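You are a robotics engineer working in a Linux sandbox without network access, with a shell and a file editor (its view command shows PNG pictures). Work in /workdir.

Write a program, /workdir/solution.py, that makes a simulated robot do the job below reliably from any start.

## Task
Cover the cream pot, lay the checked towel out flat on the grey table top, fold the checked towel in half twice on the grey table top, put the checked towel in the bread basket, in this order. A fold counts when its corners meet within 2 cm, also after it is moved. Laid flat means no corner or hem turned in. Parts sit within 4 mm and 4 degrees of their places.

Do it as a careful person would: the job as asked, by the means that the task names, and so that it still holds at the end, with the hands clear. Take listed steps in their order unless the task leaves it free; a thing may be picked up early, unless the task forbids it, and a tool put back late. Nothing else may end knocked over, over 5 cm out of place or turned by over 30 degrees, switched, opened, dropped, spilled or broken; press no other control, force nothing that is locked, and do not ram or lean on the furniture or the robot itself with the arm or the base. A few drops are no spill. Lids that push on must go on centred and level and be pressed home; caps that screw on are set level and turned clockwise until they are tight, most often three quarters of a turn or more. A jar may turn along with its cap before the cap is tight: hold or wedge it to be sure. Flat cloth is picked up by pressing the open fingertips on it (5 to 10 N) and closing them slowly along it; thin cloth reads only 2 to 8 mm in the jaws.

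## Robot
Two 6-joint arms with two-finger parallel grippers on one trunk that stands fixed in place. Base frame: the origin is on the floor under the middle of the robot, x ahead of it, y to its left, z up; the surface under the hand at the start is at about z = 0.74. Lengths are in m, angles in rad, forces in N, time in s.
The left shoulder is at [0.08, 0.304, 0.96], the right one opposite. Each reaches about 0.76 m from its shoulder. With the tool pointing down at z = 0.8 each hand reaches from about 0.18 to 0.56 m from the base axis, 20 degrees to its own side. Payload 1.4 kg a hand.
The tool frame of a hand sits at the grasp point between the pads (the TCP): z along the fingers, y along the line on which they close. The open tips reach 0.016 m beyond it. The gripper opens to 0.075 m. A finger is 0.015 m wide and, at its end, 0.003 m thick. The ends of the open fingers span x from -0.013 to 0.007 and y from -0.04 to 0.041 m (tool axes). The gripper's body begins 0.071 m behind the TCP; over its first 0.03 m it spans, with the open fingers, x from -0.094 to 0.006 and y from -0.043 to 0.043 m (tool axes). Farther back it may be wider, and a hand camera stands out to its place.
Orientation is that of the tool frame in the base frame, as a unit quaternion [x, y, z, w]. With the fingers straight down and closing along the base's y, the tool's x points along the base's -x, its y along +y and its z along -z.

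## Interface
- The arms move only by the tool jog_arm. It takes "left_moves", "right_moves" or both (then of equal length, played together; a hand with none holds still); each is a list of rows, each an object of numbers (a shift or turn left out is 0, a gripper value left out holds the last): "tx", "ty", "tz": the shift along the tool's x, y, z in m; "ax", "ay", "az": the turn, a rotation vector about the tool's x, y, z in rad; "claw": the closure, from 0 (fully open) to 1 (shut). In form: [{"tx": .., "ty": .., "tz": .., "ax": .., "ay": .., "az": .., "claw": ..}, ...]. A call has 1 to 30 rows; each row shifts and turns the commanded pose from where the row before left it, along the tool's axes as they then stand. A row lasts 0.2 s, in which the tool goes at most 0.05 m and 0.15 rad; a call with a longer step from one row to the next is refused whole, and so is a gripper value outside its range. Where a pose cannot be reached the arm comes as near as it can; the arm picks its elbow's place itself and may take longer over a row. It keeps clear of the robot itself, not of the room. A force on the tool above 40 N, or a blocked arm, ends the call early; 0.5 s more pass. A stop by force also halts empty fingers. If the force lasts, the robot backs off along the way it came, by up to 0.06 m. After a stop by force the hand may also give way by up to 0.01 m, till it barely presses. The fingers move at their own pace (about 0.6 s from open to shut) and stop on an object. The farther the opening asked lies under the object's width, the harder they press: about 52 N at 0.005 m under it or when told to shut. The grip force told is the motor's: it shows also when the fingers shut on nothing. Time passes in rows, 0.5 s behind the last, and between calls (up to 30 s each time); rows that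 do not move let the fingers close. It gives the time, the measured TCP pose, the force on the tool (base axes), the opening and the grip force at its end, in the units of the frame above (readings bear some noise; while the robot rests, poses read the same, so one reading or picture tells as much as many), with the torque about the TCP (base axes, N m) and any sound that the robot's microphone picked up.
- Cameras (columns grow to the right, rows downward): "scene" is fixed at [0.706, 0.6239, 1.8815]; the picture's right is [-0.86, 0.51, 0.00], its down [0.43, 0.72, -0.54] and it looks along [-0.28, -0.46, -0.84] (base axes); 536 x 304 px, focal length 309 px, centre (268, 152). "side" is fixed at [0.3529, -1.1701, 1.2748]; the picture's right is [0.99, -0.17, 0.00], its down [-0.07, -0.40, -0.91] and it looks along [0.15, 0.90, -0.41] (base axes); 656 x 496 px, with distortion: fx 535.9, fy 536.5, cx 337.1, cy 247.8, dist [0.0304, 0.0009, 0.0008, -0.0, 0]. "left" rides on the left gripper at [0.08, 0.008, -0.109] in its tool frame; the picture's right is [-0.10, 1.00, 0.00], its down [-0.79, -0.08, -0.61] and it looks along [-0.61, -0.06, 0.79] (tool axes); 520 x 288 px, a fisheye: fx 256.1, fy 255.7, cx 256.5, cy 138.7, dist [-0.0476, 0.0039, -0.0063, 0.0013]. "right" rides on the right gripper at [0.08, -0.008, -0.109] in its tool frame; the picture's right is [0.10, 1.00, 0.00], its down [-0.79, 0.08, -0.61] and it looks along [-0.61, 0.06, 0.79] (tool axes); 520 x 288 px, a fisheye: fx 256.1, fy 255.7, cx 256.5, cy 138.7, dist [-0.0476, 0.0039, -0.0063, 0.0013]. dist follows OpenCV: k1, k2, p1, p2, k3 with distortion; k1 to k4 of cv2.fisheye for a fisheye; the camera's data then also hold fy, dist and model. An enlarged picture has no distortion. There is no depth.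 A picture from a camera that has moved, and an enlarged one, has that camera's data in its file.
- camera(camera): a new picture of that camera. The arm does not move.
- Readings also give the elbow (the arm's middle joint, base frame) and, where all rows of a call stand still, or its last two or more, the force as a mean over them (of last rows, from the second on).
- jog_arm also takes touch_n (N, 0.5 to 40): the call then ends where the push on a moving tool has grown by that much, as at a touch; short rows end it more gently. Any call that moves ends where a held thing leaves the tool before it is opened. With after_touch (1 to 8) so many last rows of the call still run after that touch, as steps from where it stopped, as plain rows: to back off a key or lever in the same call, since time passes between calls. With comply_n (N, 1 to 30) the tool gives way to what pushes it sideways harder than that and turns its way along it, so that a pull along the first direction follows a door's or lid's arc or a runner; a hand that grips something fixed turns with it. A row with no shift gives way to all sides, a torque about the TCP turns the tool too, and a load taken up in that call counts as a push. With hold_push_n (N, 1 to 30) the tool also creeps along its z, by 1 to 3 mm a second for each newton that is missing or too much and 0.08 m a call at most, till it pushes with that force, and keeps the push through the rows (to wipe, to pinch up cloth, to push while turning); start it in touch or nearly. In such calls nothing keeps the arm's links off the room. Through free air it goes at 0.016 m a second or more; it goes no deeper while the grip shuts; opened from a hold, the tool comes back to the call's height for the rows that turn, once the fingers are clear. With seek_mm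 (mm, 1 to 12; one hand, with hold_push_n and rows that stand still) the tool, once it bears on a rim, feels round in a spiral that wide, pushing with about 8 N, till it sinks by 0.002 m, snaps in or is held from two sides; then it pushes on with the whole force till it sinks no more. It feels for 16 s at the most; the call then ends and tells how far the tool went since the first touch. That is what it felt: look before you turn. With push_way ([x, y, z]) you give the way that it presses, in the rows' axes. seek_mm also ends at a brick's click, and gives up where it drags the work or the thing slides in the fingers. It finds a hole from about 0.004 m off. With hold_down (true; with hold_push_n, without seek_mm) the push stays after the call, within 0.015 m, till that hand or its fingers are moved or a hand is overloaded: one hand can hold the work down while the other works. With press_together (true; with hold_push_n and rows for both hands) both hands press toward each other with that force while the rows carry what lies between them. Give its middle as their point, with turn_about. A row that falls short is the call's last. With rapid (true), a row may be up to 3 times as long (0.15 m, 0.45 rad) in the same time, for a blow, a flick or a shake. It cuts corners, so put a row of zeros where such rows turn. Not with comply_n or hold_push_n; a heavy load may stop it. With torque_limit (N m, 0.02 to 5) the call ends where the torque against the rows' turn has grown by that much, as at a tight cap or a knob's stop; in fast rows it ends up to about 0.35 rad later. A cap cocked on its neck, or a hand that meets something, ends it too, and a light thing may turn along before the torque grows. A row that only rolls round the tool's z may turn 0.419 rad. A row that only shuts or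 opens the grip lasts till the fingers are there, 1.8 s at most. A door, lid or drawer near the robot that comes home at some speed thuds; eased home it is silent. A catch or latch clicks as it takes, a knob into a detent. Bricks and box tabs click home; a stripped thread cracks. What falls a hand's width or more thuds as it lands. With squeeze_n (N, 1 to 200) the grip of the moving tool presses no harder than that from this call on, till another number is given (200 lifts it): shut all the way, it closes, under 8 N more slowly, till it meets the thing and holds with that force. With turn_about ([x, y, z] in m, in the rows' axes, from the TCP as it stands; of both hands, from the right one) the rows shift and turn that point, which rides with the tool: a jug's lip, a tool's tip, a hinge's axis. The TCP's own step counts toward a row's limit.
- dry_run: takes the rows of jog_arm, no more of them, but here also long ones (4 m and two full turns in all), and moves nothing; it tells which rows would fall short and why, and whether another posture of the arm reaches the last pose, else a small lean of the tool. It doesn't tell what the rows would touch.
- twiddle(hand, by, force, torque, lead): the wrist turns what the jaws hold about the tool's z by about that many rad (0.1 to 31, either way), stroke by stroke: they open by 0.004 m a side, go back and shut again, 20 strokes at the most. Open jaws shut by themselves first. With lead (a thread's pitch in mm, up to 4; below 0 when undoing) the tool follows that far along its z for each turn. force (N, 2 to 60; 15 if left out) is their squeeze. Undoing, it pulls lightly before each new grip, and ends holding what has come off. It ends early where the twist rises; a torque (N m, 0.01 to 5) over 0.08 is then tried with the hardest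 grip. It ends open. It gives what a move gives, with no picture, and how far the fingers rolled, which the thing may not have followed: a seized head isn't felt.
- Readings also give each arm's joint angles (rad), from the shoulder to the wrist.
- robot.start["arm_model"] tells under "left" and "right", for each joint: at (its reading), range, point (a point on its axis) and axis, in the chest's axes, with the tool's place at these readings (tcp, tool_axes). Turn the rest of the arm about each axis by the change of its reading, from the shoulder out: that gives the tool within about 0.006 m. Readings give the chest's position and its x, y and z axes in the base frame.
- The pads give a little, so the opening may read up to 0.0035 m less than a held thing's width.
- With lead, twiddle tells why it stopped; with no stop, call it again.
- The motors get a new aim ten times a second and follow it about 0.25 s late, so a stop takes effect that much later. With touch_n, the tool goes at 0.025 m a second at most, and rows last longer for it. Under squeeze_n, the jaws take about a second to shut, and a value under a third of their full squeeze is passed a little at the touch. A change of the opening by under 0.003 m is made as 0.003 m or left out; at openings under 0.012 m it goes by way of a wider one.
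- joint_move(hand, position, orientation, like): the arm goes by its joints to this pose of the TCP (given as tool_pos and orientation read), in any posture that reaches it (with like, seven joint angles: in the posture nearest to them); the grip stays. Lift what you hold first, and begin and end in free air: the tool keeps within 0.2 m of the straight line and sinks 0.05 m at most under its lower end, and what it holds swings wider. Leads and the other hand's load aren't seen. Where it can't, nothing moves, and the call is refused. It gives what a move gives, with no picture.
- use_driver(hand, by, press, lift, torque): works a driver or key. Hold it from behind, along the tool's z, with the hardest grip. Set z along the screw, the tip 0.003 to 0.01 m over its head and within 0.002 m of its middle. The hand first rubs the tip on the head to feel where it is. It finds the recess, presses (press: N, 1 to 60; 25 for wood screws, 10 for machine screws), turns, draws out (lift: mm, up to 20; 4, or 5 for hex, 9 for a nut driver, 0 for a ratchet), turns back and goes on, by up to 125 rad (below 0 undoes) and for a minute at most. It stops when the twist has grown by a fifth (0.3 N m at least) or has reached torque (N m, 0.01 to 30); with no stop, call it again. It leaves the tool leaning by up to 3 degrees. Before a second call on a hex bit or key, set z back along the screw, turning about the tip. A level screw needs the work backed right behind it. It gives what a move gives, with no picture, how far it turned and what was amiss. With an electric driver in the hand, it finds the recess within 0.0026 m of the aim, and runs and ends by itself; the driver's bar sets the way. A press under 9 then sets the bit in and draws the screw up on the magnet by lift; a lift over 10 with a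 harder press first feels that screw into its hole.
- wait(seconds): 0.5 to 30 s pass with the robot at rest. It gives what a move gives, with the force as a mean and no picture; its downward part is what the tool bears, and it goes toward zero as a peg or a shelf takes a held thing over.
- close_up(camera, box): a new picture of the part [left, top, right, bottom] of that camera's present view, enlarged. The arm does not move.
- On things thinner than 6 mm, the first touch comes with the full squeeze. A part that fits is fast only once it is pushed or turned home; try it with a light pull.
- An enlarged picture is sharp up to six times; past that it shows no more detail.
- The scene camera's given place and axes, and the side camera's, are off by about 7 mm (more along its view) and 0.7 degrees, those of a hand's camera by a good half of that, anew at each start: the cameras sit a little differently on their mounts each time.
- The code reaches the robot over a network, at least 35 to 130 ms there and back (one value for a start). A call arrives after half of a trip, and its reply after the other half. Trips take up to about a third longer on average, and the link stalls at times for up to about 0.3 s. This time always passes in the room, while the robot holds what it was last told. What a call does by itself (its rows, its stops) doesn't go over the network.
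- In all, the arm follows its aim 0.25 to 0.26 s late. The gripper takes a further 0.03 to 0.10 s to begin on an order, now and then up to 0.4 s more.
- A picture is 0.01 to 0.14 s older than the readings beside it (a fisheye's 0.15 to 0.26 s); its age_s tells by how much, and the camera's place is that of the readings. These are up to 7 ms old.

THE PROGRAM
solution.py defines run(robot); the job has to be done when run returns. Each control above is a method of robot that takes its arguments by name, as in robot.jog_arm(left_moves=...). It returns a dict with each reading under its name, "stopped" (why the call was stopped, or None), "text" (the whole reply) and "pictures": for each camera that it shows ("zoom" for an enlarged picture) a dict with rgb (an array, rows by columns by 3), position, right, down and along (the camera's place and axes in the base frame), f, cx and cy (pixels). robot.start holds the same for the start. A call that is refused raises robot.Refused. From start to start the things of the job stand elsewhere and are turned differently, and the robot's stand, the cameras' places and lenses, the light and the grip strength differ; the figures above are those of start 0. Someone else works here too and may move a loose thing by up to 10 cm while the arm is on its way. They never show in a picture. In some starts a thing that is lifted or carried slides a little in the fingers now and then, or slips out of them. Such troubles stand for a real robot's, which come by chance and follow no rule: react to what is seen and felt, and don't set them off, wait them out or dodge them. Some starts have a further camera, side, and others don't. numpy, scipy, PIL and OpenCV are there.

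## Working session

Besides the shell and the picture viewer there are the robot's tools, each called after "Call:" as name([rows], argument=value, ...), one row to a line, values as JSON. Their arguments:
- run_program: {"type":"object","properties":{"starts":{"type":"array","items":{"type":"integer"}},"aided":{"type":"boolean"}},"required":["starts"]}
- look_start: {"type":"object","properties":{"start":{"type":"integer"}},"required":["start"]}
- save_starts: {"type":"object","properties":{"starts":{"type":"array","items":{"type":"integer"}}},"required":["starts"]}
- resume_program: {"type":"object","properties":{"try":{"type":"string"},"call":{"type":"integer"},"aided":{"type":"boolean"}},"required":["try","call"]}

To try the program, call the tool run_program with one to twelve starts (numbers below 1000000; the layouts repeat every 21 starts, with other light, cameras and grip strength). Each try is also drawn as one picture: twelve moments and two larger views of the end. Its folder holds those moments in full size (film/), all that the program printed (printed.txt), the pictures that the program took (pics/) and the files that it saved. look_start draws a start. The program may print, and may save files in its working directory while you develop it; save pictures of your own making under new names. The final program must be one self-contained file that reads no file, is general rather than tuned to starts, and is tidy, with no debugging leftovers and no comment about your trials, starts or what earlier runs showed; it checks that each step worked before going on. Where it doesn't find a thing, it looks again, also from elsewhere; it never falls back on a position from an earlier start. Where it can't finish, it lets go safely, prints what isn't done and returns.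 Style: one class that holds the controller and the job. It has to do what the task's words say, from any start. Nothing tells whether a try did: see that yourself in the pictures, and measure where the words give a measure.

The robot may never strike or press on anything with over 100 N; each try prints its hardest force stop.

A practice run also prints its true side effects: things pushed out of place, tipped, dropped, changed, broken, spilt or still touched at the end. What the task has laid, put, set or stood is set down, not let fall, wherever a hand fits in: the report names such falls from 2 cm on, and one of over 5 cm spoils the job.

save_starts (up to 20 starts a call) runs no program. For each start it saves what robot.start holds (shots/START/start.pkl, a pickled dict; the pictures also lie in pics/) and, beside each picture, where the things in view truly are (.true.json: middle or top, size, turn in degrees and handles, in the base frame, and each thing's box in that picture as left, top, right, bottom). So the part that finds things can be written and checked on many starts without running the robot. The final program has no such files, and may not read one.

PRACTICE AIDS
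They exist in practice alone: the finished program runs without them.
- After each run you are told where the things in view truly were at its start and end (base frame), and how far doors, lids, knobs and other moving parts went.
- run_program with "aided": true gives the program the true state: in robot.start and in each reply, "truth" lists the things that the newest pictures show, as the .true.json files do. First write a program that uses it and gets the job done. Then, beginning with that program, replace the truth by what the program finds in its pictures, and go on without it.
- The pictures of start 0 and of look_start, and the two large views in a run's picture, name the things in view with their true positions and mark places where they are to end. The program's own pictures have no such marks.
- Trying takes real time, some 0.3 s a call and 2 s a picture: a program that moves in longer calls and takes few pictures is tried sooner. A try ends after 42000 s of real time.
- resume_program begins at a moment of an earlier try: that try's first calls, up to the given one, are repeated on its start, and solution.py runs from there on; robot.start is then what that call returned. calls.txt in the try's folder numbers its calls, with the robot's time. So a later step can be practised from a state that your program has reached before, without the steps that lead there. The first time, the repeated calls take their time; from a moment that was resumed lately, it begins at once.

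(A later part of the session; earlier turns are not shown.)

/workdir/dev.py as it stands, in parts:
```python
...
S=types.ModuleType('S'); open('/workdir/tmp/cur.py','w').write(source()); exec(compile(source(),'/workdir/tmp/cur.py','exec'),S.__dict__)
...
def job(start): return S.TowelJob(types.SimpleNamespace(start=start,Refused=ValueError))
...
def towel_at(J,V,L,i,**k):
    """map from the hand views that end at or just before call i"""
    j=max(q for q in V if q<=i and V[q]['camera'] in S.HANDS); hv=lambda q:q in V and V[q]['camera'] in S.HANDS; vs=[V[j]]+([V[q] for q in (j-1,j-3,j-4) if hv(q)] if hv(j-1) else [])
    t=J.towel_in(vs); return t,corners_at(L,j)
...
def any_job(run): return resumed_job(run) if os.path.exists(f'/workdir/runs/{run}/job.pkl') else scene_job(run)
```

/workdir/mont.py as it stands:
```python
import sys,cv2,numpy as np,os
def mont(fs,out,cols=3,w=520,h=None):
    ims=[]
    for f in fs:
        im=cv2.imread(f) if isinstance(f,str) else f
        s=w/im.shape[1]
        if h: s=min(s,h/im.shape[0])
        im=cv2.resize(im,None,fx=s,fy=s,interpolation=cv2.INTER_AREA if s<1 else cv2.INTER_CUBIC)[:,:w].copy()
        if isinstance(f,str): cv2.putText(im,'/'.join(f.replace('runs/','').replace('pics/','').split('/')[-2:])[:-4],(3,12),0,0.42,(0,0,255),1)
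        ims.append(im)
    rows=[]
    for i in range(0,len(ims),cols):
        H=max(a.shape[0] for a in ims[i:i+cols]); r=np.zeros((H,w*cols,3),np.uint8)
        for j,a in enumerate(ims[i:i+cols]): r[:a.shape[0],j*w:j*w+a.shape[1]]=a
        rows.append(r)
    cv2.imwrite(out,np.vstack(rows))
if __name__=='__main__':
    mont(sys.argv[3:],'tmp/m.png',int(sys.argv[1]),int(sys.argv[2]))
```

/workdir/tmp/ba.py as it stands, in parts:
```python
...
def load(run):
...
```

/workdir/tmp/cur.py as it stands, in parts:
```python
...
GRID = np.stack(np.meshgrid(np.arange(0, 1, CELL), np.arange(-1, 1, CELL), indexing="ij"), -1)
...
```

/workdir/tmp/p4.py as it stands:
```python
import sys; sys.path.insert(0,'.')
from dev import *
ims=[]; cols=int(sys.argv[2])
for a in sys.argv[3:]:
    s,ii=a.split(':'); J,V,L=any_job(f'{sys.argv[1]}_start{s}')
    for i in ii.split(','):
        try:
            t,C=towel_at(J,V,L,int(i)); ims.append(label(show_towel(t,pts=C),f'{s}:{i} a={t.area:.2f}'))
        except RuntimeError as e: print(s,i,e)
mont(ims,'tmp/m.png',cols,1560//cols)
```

```bash
cd /workdir; cat src/30_sight.py
```

```text
    # ------------------------------------------------------------------ seeing the towel

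    def hidden(self, view, for_cloth=False):
        """The pixels of a hand's view that show its own gripper or, when looking for cloth, the pot."""
        height, width = view["rgb"].shape[:2]
        if view["camera"] not in HANDS:
            return np.zeros((height, width), np.uint8)
        position, axes = view["tool"]
        lines = sight_lines(view, np.stack(np.meshgrid(np.arange(width), np.arange(height)), -1)) @ view["axes"].T @ axes
        lens = (view["position"] - position) @ axes
        hits = lens + lines * (FINGERTIP[2] - lens[2]) / np.maximum(lines[..., 2:], 0.01)
        back, aside = 0.01 - hits[..., 0], abs(hits[..., 1]) - view["opening"] / 2
        mask = ((back > 0) & (aside > -0.004 - 0.1 * back) & (aside < 0.009 + 1.25 * back) | (back > 0.09)).astype(np.uint8)
        if for_cloth and (self.pot[:3] - view["position"]) @ view["axes"][:, 2] > 0.06:
            mask |= silhouette(view, round_body(((0.046, -0.06), (0.046, 0.01), (0.02, 0.04)), self.pot))
        return mask

    def from_above(self, views):
        """A map of the table's log colours, less those of its bare top, and where they were seen."""
        points = at_height(GRID, TABLE_Z)
        inside = (abs(self.on_table(GRID)) < TABLE_HALF + 0.03).all(-1)
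        colours, nearest = np.zeros(points.shape, np.float32), np.full(inside.shape, 0.8)
        for view in views:
            pixels = project(view, points).astype(np.float32)
            logs = np.log(cv2.GaussianBlur(view["rgb"].astype(np.float32), (0, 0), 1.2) + 6)
            logs = cv2.remap(logs, pixels, None, cv2.INTER_LINEAR, borderMode=cv2.BORDER_REPLICATE)
            seen = inside & (cv2.remap(1 - self.hidden(view, True), pixels, None, cv2.INTER_NEAREST) > 0)
            seen &= logs.max(-1) > np.median(logs[seen]) - 0.9
            blue = logs[..., 2] - logs[..., 0]
            change = cv2.blur(abs(blue - cv2.blur(blue, (15, 15))), (9, 9))
            bare = seen & (change <= np.percentile(change[seen], 15))
            distance = norm(points - view["position"])
            better = seen & (distance < nearest)
            colours[better], nearest[better] = logs[better] - np.median(logs[bare], axis=0), distance[better]
        return colours, nearest < 0.8

    def towel_in(self, views):
        """The towel's outline on the map, with its area, its corners and the lie of its checks."""
        colours, seen = self.from_above(views)
        tint, blue = colours @ [0.75, -2, 1.25], colours @ [-1, 0, 1]
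        stripes = cv2.morphologyEx(((tint > 0.05) & (blue > 0.02)).astype(np.uint8), cv2.MORPH_OPEN, disc(0.002))
        white = (blue < -0.04) & (blue > -0.3) & (colours[..., 0] > -0.1) & (cv2.dilate(stripes, disc(0.016)) > 0)
        top = (abs(self.on_table(GRID)) < TABLE_HALF - 0.003).all(-1)
        mask = (cv2.morphologyEx(stripes * top, cv2.MORPH_CLOSE, disc(0.014)) | white) * top
        mask = cv2.morphologyEx(cv2.morphologyEx(mask, cv2.MORPH_CLOSE, disc(0.004)), cv2.MORPH_OPEN, disc(0.002))
        labels = ndimage.label(ndimage.binary_fill_holes(mask))[0]
        votes = np.bincount(labels[(blue > 0.3) & (labels > 0)], minlength=1)
        if votes.max() < 40:
            raise RuntimeError("the towel is not in view")
        mask = labels == votes.argmax()
        along, both, aside = (ndimage.gaussian_filter(np.clip(tint, -0.1, 0.3), 2.5, order) for order in ((2, 0), (1, 1), (0, 2)))
        bend = (along - aside + 2j * both) * mask
        weave = ndimage.gaussian_filter(bend**2, 6) / (ndimage.gaussian_filter(abs(bend)**2, 6) + 1e-7)
        towel = SimpleNamespace(mask=mask, seen=seen, colours=colours, blue=blue, weave=weave, points=GRID[mask],
                                area=mask.sum() * CELL**2 / (TOWEL_LONG * TOWEL_SHORT))
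        towel.corners = self.corners_of(towel)
        return towel

    def corners_of(self, towel):
        """The points of an outline, each with its tip, the way into the cloth and how like a hemmed corner it is."""
        window = disc(0.03).astype(np.float32)
        share = cv2.filter2D((towel.mask | ~towel.seen).astype(np.float32), -1, window / window.sum())
        share = np.where(towel.mask & ~ndimage.binary_erosion(towel.mask), share, 1)
        corners = []
        for index in np.argwhere((share < 0.39) & (share == ndimage.minimum_filter(share, 21))):
            tip = GRID[tuple(index)]
            inward = unit(towel.points[norm(towel.points - tip) < 0.04].mean(0) - tip)
            weave = on_map(towel.weave, tip + np.outer([0.025, 0.04, 0.055], inward)).mean()
            likeness = -(weave * np.exp(-4j * bearing(inward))).real - 10 * max(abs(share[tuple(index)] - 0.26) - 0.02, 0)
            free = self.off_basket(tip) > 0.025 and (abs(self.on_table(tip + 0.02 * inward)) < TABLE_HALF).all()
            if free and all(norm(corner.tip - tip) > 0.02 for corner in corners):
                corners.append(SimpleNamespace(tip=tip, inward=inward, likeness=likeness))
        return corners

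    def overlook(self, aside=None):
        """Look across the working part of the table, each hand from its own side."""
        aside, views = self.centre if aside is None else aside, []
        limits = self.on_table(np.array([[0.4, -0.46], [0.4, 0.48]]))[:, 1]
        for lean in (-0.05, 0.33):
            self.move({hand: [self.raised(hand), self.station(hand, -0.19, np.clip(aside + 0.22 * SIDE[hand], *limits), 0.3, -1.4 * SIDE[hand], lean)]
                       for hand in HANDS}, claw=0, rest=2)
            views += [self.look(hand, WIDE_BOX) for hand in HANDS]
        return self.towel_in(views)

    def view_down(self, hand, point, distance=0.2):
        """A hand's wide picture of the table round a point."""
        self.regard(hand, at_height(point, TABLE_Z), distance)
        return self.look(hand, WIDE_BOX)

    def find_towel(self):
        """Look for the towel on the working part of the table and, failing that, in the basket and farther out."""
        with contextlib.suppress(RuntimeError):
            return self.overlook()
        views = []
        for hand, point in (("right", self.basket), ("right", self.spot(0, 0)), ("left", self.spot(0.05, 0.35))):
            self.park(OTHER[hand])
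            views.append(self.view_down(hand, point, 0.25))
        return self.towel_in(views)

    @staticmethod
    def outermost(towel, points, direction):
        """The one of some points of the towel that lies farthest in a direction, taken as a corner."""
        tip = points[(points @ direction).argmax()]
        return SimpleNamespace(tip=tip, inward=unit(towel.points[norm(towel.points - tip) < 0.04].mean(0) - tip), likeness=0)

    def same_corner(self, towel, corner):
        """A corner as a new look at the towel shows it."""
        found = [seen for seen in towel.corners if norm(seen.tip - corner.tip) < 0.05]
        if found:
            return min(found, key=lambda seen: norm(seen.tip - corner.tip))
        near = towel.points[norm(towel.points - corner.tip) < 0.08]
        if len(near) < 200:
            raise RuntimeError("the corner is not where it was")
        return self.outermost(towel, near, -corner.inward)

    @staticmethod
    def rectangle_of(towel):
        """The corners of the rectangle round the towel, and how far the cloth stays off each."""
        box = cv2.boxPoints(cv2.minAreaRect(towel.points.astype(np.float32))).astype(float)
        return box, np.array([norm(towel.points - corner).min() for corner in box])
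```

```bash
cd /workdir && cat > tmp/r2.py <<'E'
import re,glob,os
for f in sorted(glob.glob('runs/06[1378]*/out.txt')):
    T=open(f).read().split('\n')
    for i,l in enumerate(T):
        if re.search(r'\] hem \[',l):
            r=re.findall(r"pinched \{'right': ([\d.]+)",'\n'.join(T[max(i-12,0):i])); rest='\n'.join(T[i:i+70])
            g=re.search(r'gripped ([\d.]+)',rest); F=re.findall(r'FOLDED (.{0,100})',rest)[:2]; sc=re.search(r'scooped ([\d.]+)',rest)
            print(f.split('/')[1],'R',r[-1:],'L',g and g[1],F,sc and sc[1])
E
python3 tmp/r2.py | cut -c1-300; cat tmp/e8.py | head -60
```

```text
061_start128 R ['0.0032'] L 0.0032 ['0.255 [10.9  6.1] WORST 15 GAP [[6, -14, -1], [0, -5, 6], [3, -8, -8], [3, -1, 1]]', '0.276 [ 9.9 16.6] WORST 13 GAP [[-10, -4, 0], [-1, 3, 6], [-11, -6, -7], [2, -1, 1]]'] 0.0032
061_start130 R ['0.0046'] L 0.0034 ['0.255 [16.8 -1.1] WORST 16 GAP [[3, 10, -1], [-4, 9, -11], [9, -5, -5], [-2, 6, 15]]', '0.299 [24.8 22.8] WORST 18 GAP [[9, 3, -1], [6, -1, -13], [-3, -11, 0], [6, 15, 12]]'] 0.0031
061_start131 R ['0.0046'] L 0.0032 ['0.271 [17.1 16.2] WORST 20 GAP [[6, 7, 5], [-17, 10, -6], [18, -3, -11], [5, 0, 22]]', '0.279 [15.9 14.5] WORST 16 GAP [[8, 0, 3], [0, 5, -1], [-2, -12, 0], [10, 7, 4]]'] 0.0032
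061_start133 R ['0.0046'] L 0.003 ['0.264 [ 9.6 15.8] WORST 16 GAP [[10, -13, -2], [0, -7, 1], [5, -7, -5], [5, 1, 2]]', '0.273 [10.1 15.2] WORST 11 GAP [[-7, -6, 0], [-2, 4, 4], [-8, -8, -6], [3, -2, 2]]'] 0.003
061_start138 R ['0.0043'] L 0.0034 ['0.265 [11.7 13. ] WORST 11 GAP [[6, -9, -7], [0, -10, -3], [4, 1, -6], [2, 0, 2]]', '0.275 [10.6 18.6] WORST 12 GAP [[-7, -8, -6], [-5, -1, 0], [-3, -8, -7], [1, 1, 1]]'] 0.0031
061_start141 R ['0.0054'] L 0.0036 ['0.256 [18.6 -1.9] WORST 19 GAP [[0, 9, 3], [-16, 8, -1], [15, -3, -15], [1, 4, 19]]', '0.256 [17.1 10.4] WORST 18 GAP [[10, 3, 4], [3, 4, -2], [-3, -10, -1], [10, 9, 7]]'] 0.0058
061_start142 R ['0.0033'] L 0.0033 ['0.265 [18.4 11.2] WORST 34 GAP [[-2, 11, 5], [-29, 9, -8], [30, -1, -17], [-3, 3, 30]]', '0.282 [14.5 19.8] WORST 14 GAP [[7, 1, 4], [8, 11, -7], [-5, -6, 0], [4, -4, 11]]'] 0.0031
061_start143 R ['0.0046'] L 0.0041 ['0.273 [16.7 12.1] WORST 44 GAP [[3, 2, 1], [-36, 11, -6], [43, -11, -3], [-4, 2, 10]]', '0.289 [22.1 20. ] WORST 46 GAP [[2, -1, 1], [10, 30, -6], [-18, -42, -1], [10, 11, 8]]'] 0.0032
061_start146 R ['0.0031'] L 0.0032 ['0.27 [16.  10.5] WORST 22 GAP [[2, 10, 0], [-10, 11, -6], [14, -8, -4], [-2, 7, 10]]', '0.29 [19. 19.] WORST 21 GAP [[8, 2, 1], [5, 8, -4], [-3, -16, -4], [6, 10, 9]]'] 0.0032
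067_start153 R ['0.0032'] L 0.0041 ['0.266 [15.9 10.4] WORST 20 GAP [[4, -5, -1], [-12, -16, 29], [18, 8, -31], [-2, 3, 1]]'] None
067_start155 R ['0.0043'] L 0.0035 ['0.263 [ 8.  16.6] WORST 8 GAP [[2, -6, -2], [0, -6, 1], [5, 0, -5], [-3, 0, 2]]', '0.283 [19.1 18.6] WORST 122 GAP [[-9, -1, -2], [5, 113, 4], [-16, -121, -7], [2, 7, 1]]'] 0.0032
067_start155 R ['0.0043'] L 0.0013 [] None
067_start156 R ['0.0031'] L 0.0031 ['0.263 [12.9 13.6] WORST 19 GAP [[7, -13, 4], [0, -12, 6], [10, -4, -14], [-3, 3, 12]]', '0.278 [15.4 17. ] WORST 18 GAP [[-9, -5, 2], [-9, 2, 7], [-5, -13, -17], [5, 6, 12]]'] 0.0034
067_start157 R ['0.0033'] L 0.0041 ['0.267 [10.6 16.4] WORST 13 GAP [[10, -7, -3], [4, -11, 1], [5, 2, -6], [1, 2, 2]]', '0.276 [12.1 15.5] WORST 13 GAP [[-3, -8, -1], [-4, -1, 1], [-1, -11, -3], [2, 4, 1]]'] 0.0033
067_start158 R ['0.0044'] L 0.0044 ['0.272 [15.1 13.7] WORST 16 GAP [[7, -11, -1], [-2, -11, -1], [12, -2, -4], [-3, 2, 4]]', '0.285 [17.2 19.8] WORST 14 GAP [[-6, -6, 0], [-6, 2, 2], [-1, -14, -4], [1, 6, 2]]'] 0.0032
067_start160 R ['0.0031'] L 0.0033 ['0.258 [11.1  4.6] WORST 15 GAP [[7, -13, 3], [3, -7, -2], [0, -4, -3], [4, -2, 8]]'] None
067_start160 R ['0.0046'] L 0.0037 ['0.258 [13.8  5.2] WORST 11 GAP [[5, -9, -1], [4, -9, 5], [-1, 0, -10], [2, 0, 4]]', '0.28 [10.8 20.9] WORST 15 GAP [[-10, -3, 1], [-4, 0, 9], [-10, -4, -14], [4, 1, 6]]'] 0.0033
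067_start166 R ['0.0034'] L 0.0042 ['0.262 [15.1  7. ] WORST 15 GAP [[2, -9, 0], [1, -4, 6], [7, -9, -6], [-6, 4, 0]]', '0.286 [21.7 17.7] WORST 21 GAP [[-10, -2, 0], [-2, 1, 6], [-13, -15, -5], [5, 12, -1]]'] 0.003
068_start168 R ['0.0022'] L 0.0037 ['0.269 [12.1 38.5]'] None
068_start170 R ['0.0043'] L 0.0031 ['0.262 [11.3  9.3]', '0.281 [17.1 17.8]'] 0.0031
068_start172 R ['0.0021'] L 0.0019 ['0.27 [11.2 97.6]'] None
068_start172 R ['0.0045'] L 0.0021 ['0.365 [ 76.4 123.4]'] None
068_start174 R ['0.0046'] L 0.0041 ['0.259 [17.4  3.1]', '0.285 [17.4 18. ]'] 0.0031
068_start176 R ['0.0043'] L 0.0037 ['0.265 [10.7 10.7]', '0.283 [13.7 18.3]'] 0.0031
068_start180 R ['0.0042'] L 0.0033 ['0.26 [15.5  5.7]', '0.278 [12.7 17.7]'] 0.003
068_start183 R ['0.0045'] L 0.0032 ['0.246 [10.8 -4.8]'] 0.0
068_start185 R ['0.0031'] L 0.0035 ['0.26 [13.9  8.1]', '0.282 [26.1 20.1]'] 0.0031
068_start186 R ['0.0032'] L 0.0032 ['0.259 [17.5 11.1]', '0.279 [22.9 27.6]'] 0.0018
068_start186 R ['0.0032'] L 0.0 [] None
068_start188 R ['0.0034'] L 0.0036 ['0.273 [14.2 18.9]', '0.291 [15. 27.]'] 0.0031
class Late(Exception): pass
def mm(x): return (np.array(x)*1000).round().astype(int).tolist()
def pairs(C): return [mm(C[a]-C[b]) for a,b in ((0,3),(1,2),(0,1),(2,3))]
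def worst(C,two):
    D=norm((C[:,None]-C)[...,:2]); return round(1000*(D.max() if two else np.sort(D,1)[:,1].max()))
def experiment(R):
    J=setup(R); n=layout(R); R.say('layout',n); base=J.note
    def note(*a):
        if a[0]=='folded':
            towel=a[1]; C=fresh(J,R); R.say('FOLDED',round(towel.area,3),(a[2]*1000).round(1),'WORST',worst(C,towel.area<.4),'GAP',pairs(C))
            dev_zoom(J,'scene',at_height(towel.points.mean(0),.75),.27 if towel.area>.4 else .17)
            return
        if a[0]=='ridge':
            for h in a[1:]: J.look(h)
            R.say('RIDGE',[round(J.opening(h),4) for h in a[1:]],[J.fingertips(h) for h in a[1:]]); R.towel(); return
        if a[0]=='shot2':
            H=[J.fingertips(h) for h in HANDS if J.holds(h)]
            if H and a[1] in('hangs','down','drawn','tilted'):
                P=np.mean(H,0); P[2]=(P[2]+.74)/2
                for cam in ('side','scene'):
                    if cam in R.start['pictures']: dev_zoom(J,cam,P,.27 if len(H)>1 and a[1]!='tilted' else .2)
            C=fresh(J,R); R.say(*a,'gaps',pairs(C),'at',mm(C),mm(H)); return
        if a[0]=='hanging': return
        base(*a)
        if a[0]=='flat?':
            C=fresh(J,R); R.say('  TRUE sides',(norm(C-np.roll(C,1,0))*1000).round(),'z',((C[:,2]-.74)*1000).round(),'x',(J.on_table(C)[:,0]*1000).round())
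        if a[0]=='COVERED': keep(J)
        if a[0]=='ROUND' and R.t>LIMIT: raise Late()
    J.note=note
    try:
        J.work(); R.say('DONE'); J.survey=lambda:None; J.cover_pot=lambda:None
        while R.t<LIMIT-260: J.work(); R.say('DONE')
    except Late: pass
    except SETBACKS as e: R.say('NOT DONE',e,traceback.format_exc()[-600:]); J.come_to_rest()
LIMIT=860
```

```bash
cd /workdir && for r in 068 067; do for d in runs/${r}_start*; do echo $d $(tail -n1 $d/out.txt) $(stat -c %y $d/out.txt | cut -c12-19) $(stat -c %y $d/film.png | cut -c12-19) $(stat -c %y $d/solution.py | cut -c12-19); done; done; cat tmp/yy.py
```

```text
runs/068_start168 [713 1254s 9583r] end 11:02:42 00:00:00 08:22:59
runs/068_start169 [727 1375s 10899r] end 11:24:46 00:00:00 08:23:06
runs/068_start170 [313 521s 3949r] end 09:27:57 00:00:00 08:22:06
runs/068_start172 [800 1361s 9981r] end 11:08:26 00:00:00 08:22:02
runs/068_start174 [563 932s 7084r] end 10:20:11 00:00:00 08:22:06
runs/068_start176 [364 642s 5193r] end 09:49:37 00:00:00 08:23:03
runs/068_start180 [643 1104s 8288r] end 10:40:14 00:00:00 08:22:05
runs/068_start182 [312 528s 4302r] end 09:34:47 00:00:00 08:23:04
runs/068_start183 [870 1480s 10612r] end 11:19:56 00:00:00 08:23:03
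runs/068_start185 [515 1015s 8418r] end 10:42:25 00:00:00 08:22:07
runs/068_start186 [806 1421s 10214r] end 11:13:14 00:00:00 08:23:00
runs/068_start188 [444 760s 5664r] end 09:56:31 00:00:00 08:22:06
runs/067_start147 [538 877s 5189r] end 06:20:45 00:00:00 04:54:14
runs/067_start148 [653 1168s 9020r] end 07:25:35 00:00:00 04:55:14
runs/067_start150 [171 299s 1605r] end 05:21:01 00:00:00 04:54:14
runs/067_start153 [599 942s 6906r] end 06:49:22 00:00:00 04:54:15
runs/067_start155 [601 931s 6498r] end 06:43:30 00:00:00 04:55:10
runs/067_start156 [509 790s 5642r] end 06:28:15 00:00:00 04:54:13
runs/067_start157 [548 924s 6548r] end 06:43:21 00:00:00 04:54:13
runs/067_start158 [541 896s 6521r] end 06:42:57 00:00:00 04:54:14
runs/067_start160 [646 1024s 7247r] end 06:55:53 00:00:00 04:55:05
runs/067_start161 [559 986s 7791r] end 07:05:03 00:00:00 04:55:11
runs/067_start165 [546 870s 5057r] end 06:19:30 00:00:00 04:55:12
runs/067_start166 [564 932s 7339r] end 06:57:31 00:00:00 04:55:11
"""yy.py RUN_START COLS [from [to]]: all fixed-camera zooms and plain hand pictures"""
import sys; sys.path.insert(0,'.')
from dev import *
ims=[]; cols=int(sys.argv[2]); lo,hi=(list(map(int,sys.argv[3:]))+[0,9999][len(sys.argv)-3:])
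for run in sys.argv[1].split(','):
  for i,(n,k,r) in enumerate(log(run)):
    if lo<=i<=hi and (n=='close_up' and k['camera'] not in S.HANDS or n=='camera' and k['camera'] in S.HANDS):
        im=r['pictures']['zoom' if n=='close_up' else k['camera']]['rgb'][...,::-1].copy()
        if n=='camera': im=im[:,70:450].copy()
        ims.append(label(im,str(i)))
mont(ims,'tmp/m.png',cols,1560//cols)
```

```bash
cd /workdir && export OMP_NUM_THREADS=1 && python3 tmp/p4.py 068 5 174:186,216,244,256,285,315,327,339,351,363,392,404,432,444,456 188:153,182,212,241,270,298,328,340,352 170:136
```

```text
(no output)
```

View /workdir/tmp/m.png

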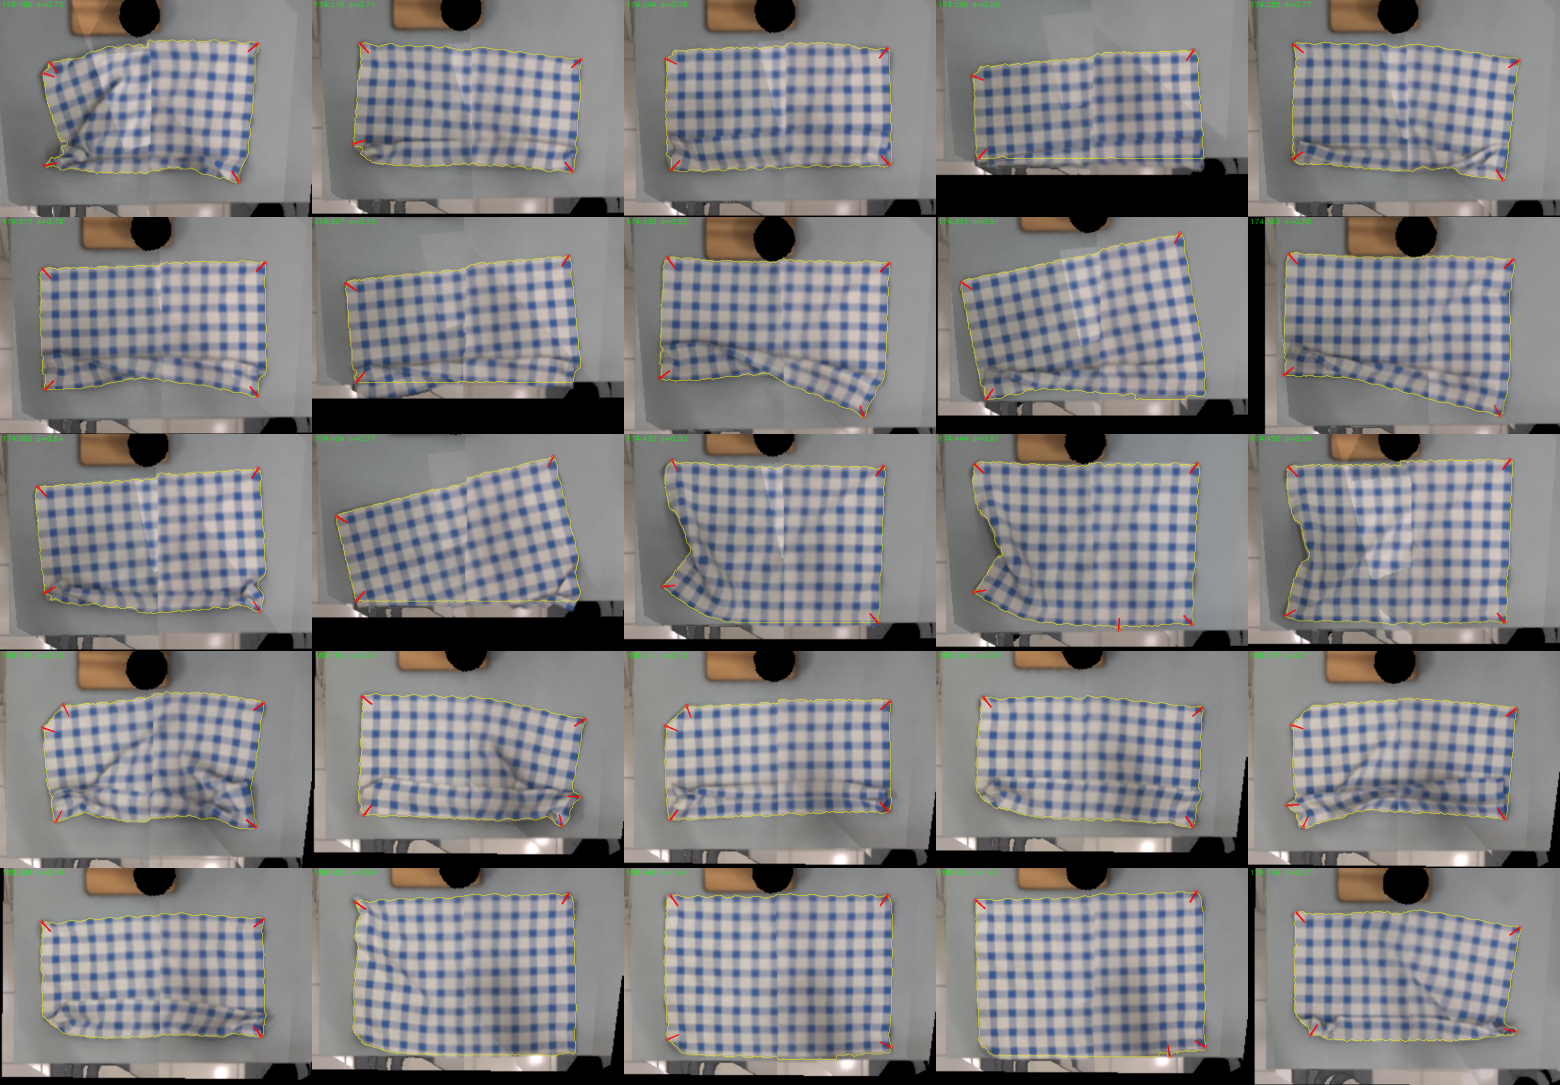

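```bash
cd /workdir && export OMP_NUM_THREADS=1 && cat > tmp/r3.py <<'E'
import sys,re,glob; sys.path.insert(0,'.')
from dev import *
out=[]
for f in sorted(glob.glob(f'runs/{sys.argv[1]}_start*/out.txt')):
    run=f.split('/')[1]; T=open(f).read()
    if not os.path.exists(f'runs/{run}/job.pkl'): continue
    J,V,L=any_job(run); last=None
    for l in T.split('\n'):
        m=re.match(r'\[(\d+) (\d+)s \S+\] (.*)',l)
        if not m: continue
        i,ts,x=int(m[1]),int(m[2]),m[3]
        if x.startswith('LAY'): last=x.split()[-1]+' '+x.split()[1]
        elif x.startswith('slide'): last='slide'
        elif x.startswith('TROUBLE'): last='trouble'
        elif x.startswith('COVERED'): last='start'
        elif x.startswith('laid'):
            try: t,C=towel_at(J,V,L,i)
            except RuntimeError: continue
            th=[q for n,k,r in L[:i+1] for q in r.get('truth',[]) if q['name']=='checked towel'][-1:]
            for k in ('colours',): t.colours=t.colours.astype(np.float16)
            i0=np.argwhere(t.mask).min(0); 
            out.append(dict(run=run,i=i,t=ts,last=last,towel=t,C=np.array(C),open=th[0]['lies_open'] if th else None))
            t.blue=t.blue.astype(np.float16); t.weave=t.weave.astype(np.complex64)
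import zlib
open(f'tmp/laid_{sys.argv[1]}.z','wb').write(zlib.compress(pickle.dumps(out),1)); print(len(out))
E
df -h /workdir | tail -1; free -g | head -2; (python3 tmp/r3.py 068 & (python3 tmp/r3.py 067; python3 tmp/r3.py 061); wait); ls -la tmp/laid_*
```

```text
/dev/vda        252G   11G   71G  14% /
               total        used        free      shared  buff/cache   available
Mem:               3           0           3           0           0           3
65
-rw-r--r-- 1 agent agent 82322640 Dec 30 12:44 tmp/laid_061.z
-rw-r--r-- 1 agent agent        0 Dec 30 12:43 tmp/laid_067.z
-rw-r--r-- 1 agent agent        0 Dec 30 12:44 tmp/laid_068.zbash: 17681 Killed                     python3 tmp/r3.py 067
```

```bash
cd /workdir && export OMP_NUM_THREADS=1 && rm tmp/laid_*.z && cat > tmp/r3.py <<'E'
import sys,re,glob,zlib; sys.path.insert(0,'.')
from dev import *
for run in sys.argv[1:]:
    out=[]; T=open(f'runs/{run}/out.txt').read()
    if not os.path.exists(f'runs/{run}/job.pkl'): continue
    J,V,L=any_job(run); last=None
    for l in T.split('\n'):
        m=re.match(r'\[(\d+) (\d+)s \S+\] (.*)',l)
        if not m: continue
        i,ts,x=int(m[1]),int(m[2]),m[3]
        if x.startswith('LAY'): last=x.split()[-1]
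        elif x.startswith('slide'): last='slide'
        elif x.startswith('TROUBLE'): last='trouble'
        elif x.startswith('COVERED'): last='start'
        elif x.startswith('laid'):
            try: t,C=towel_at(J,V,L,i)
            except RuntimeError: continue
            th=[q for n,k,r in L[:i+1] for q in r.get('truth',[]) if q['name']=='checked towel'][-1:]
            t.colours=(t.colours*64).round().clip(-127,127).astype(np.int8); t.blue=t.blue.astype(np.float16); t.weave=np.stack([t.weave.real,t.weave.imag]).__mul__(100).round().astype(np.int8); t.points=None
            out.append(dict(run=run,i=i,t=ts,last=last,z=zlib.compress(pickle.dumps(t),1),area=t.area,C=np.array(C),open=th[0]['lies_open'] if th else None))
    pickle.dump(out,open(f'tmp/laid/{run}.pkl','wb'))
E
cat > tmp/ld.py <<'E'
import sys,re,glob,zlib; sys.path.insert(0,'.')
from dev import *
START=pickle.load(open(glob.glob('/workdir/shots/*/start.pkl')[0],'rb'))
def entries(pat='*'):
    for f in sorted(glob.glob(f'/workdir/tmp/laid/{pat}.pkl')):
        E=pickle.load(open(f,'rb'))
        if not E: continue
        J=job(START); J.__dict__.update(pickle.load(open(f"/workdir/runs/{E[0]['run']}/job.pkl",'rb'))); J.note=lambda *a:None
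        for k,e in enumerate(E): e['J']=J; e['next']=E[k+1] if k+1<len(E) else None; e['name']=e['run'][9:]+':'+str(e['i'])
        yield from E
def tw(e):
    t=pickle.loads(zlib.decompress(e['z'])); t.colours=t.colours.astype(np.float32)/64; t.blue=t.blue.astype(np.float32); t.weave=(t.weave[0]+1j*t.weave[1])/100; t.points=S.GRID[t.mask]; return t
E
mkdir -p tmp/laid; ls runs | grep -E '^06[178]_' | xargs -P2 -n1 python3 tmp/r3.py; du -sh tmp/laid
```

```text
142M	tmp/laid
```

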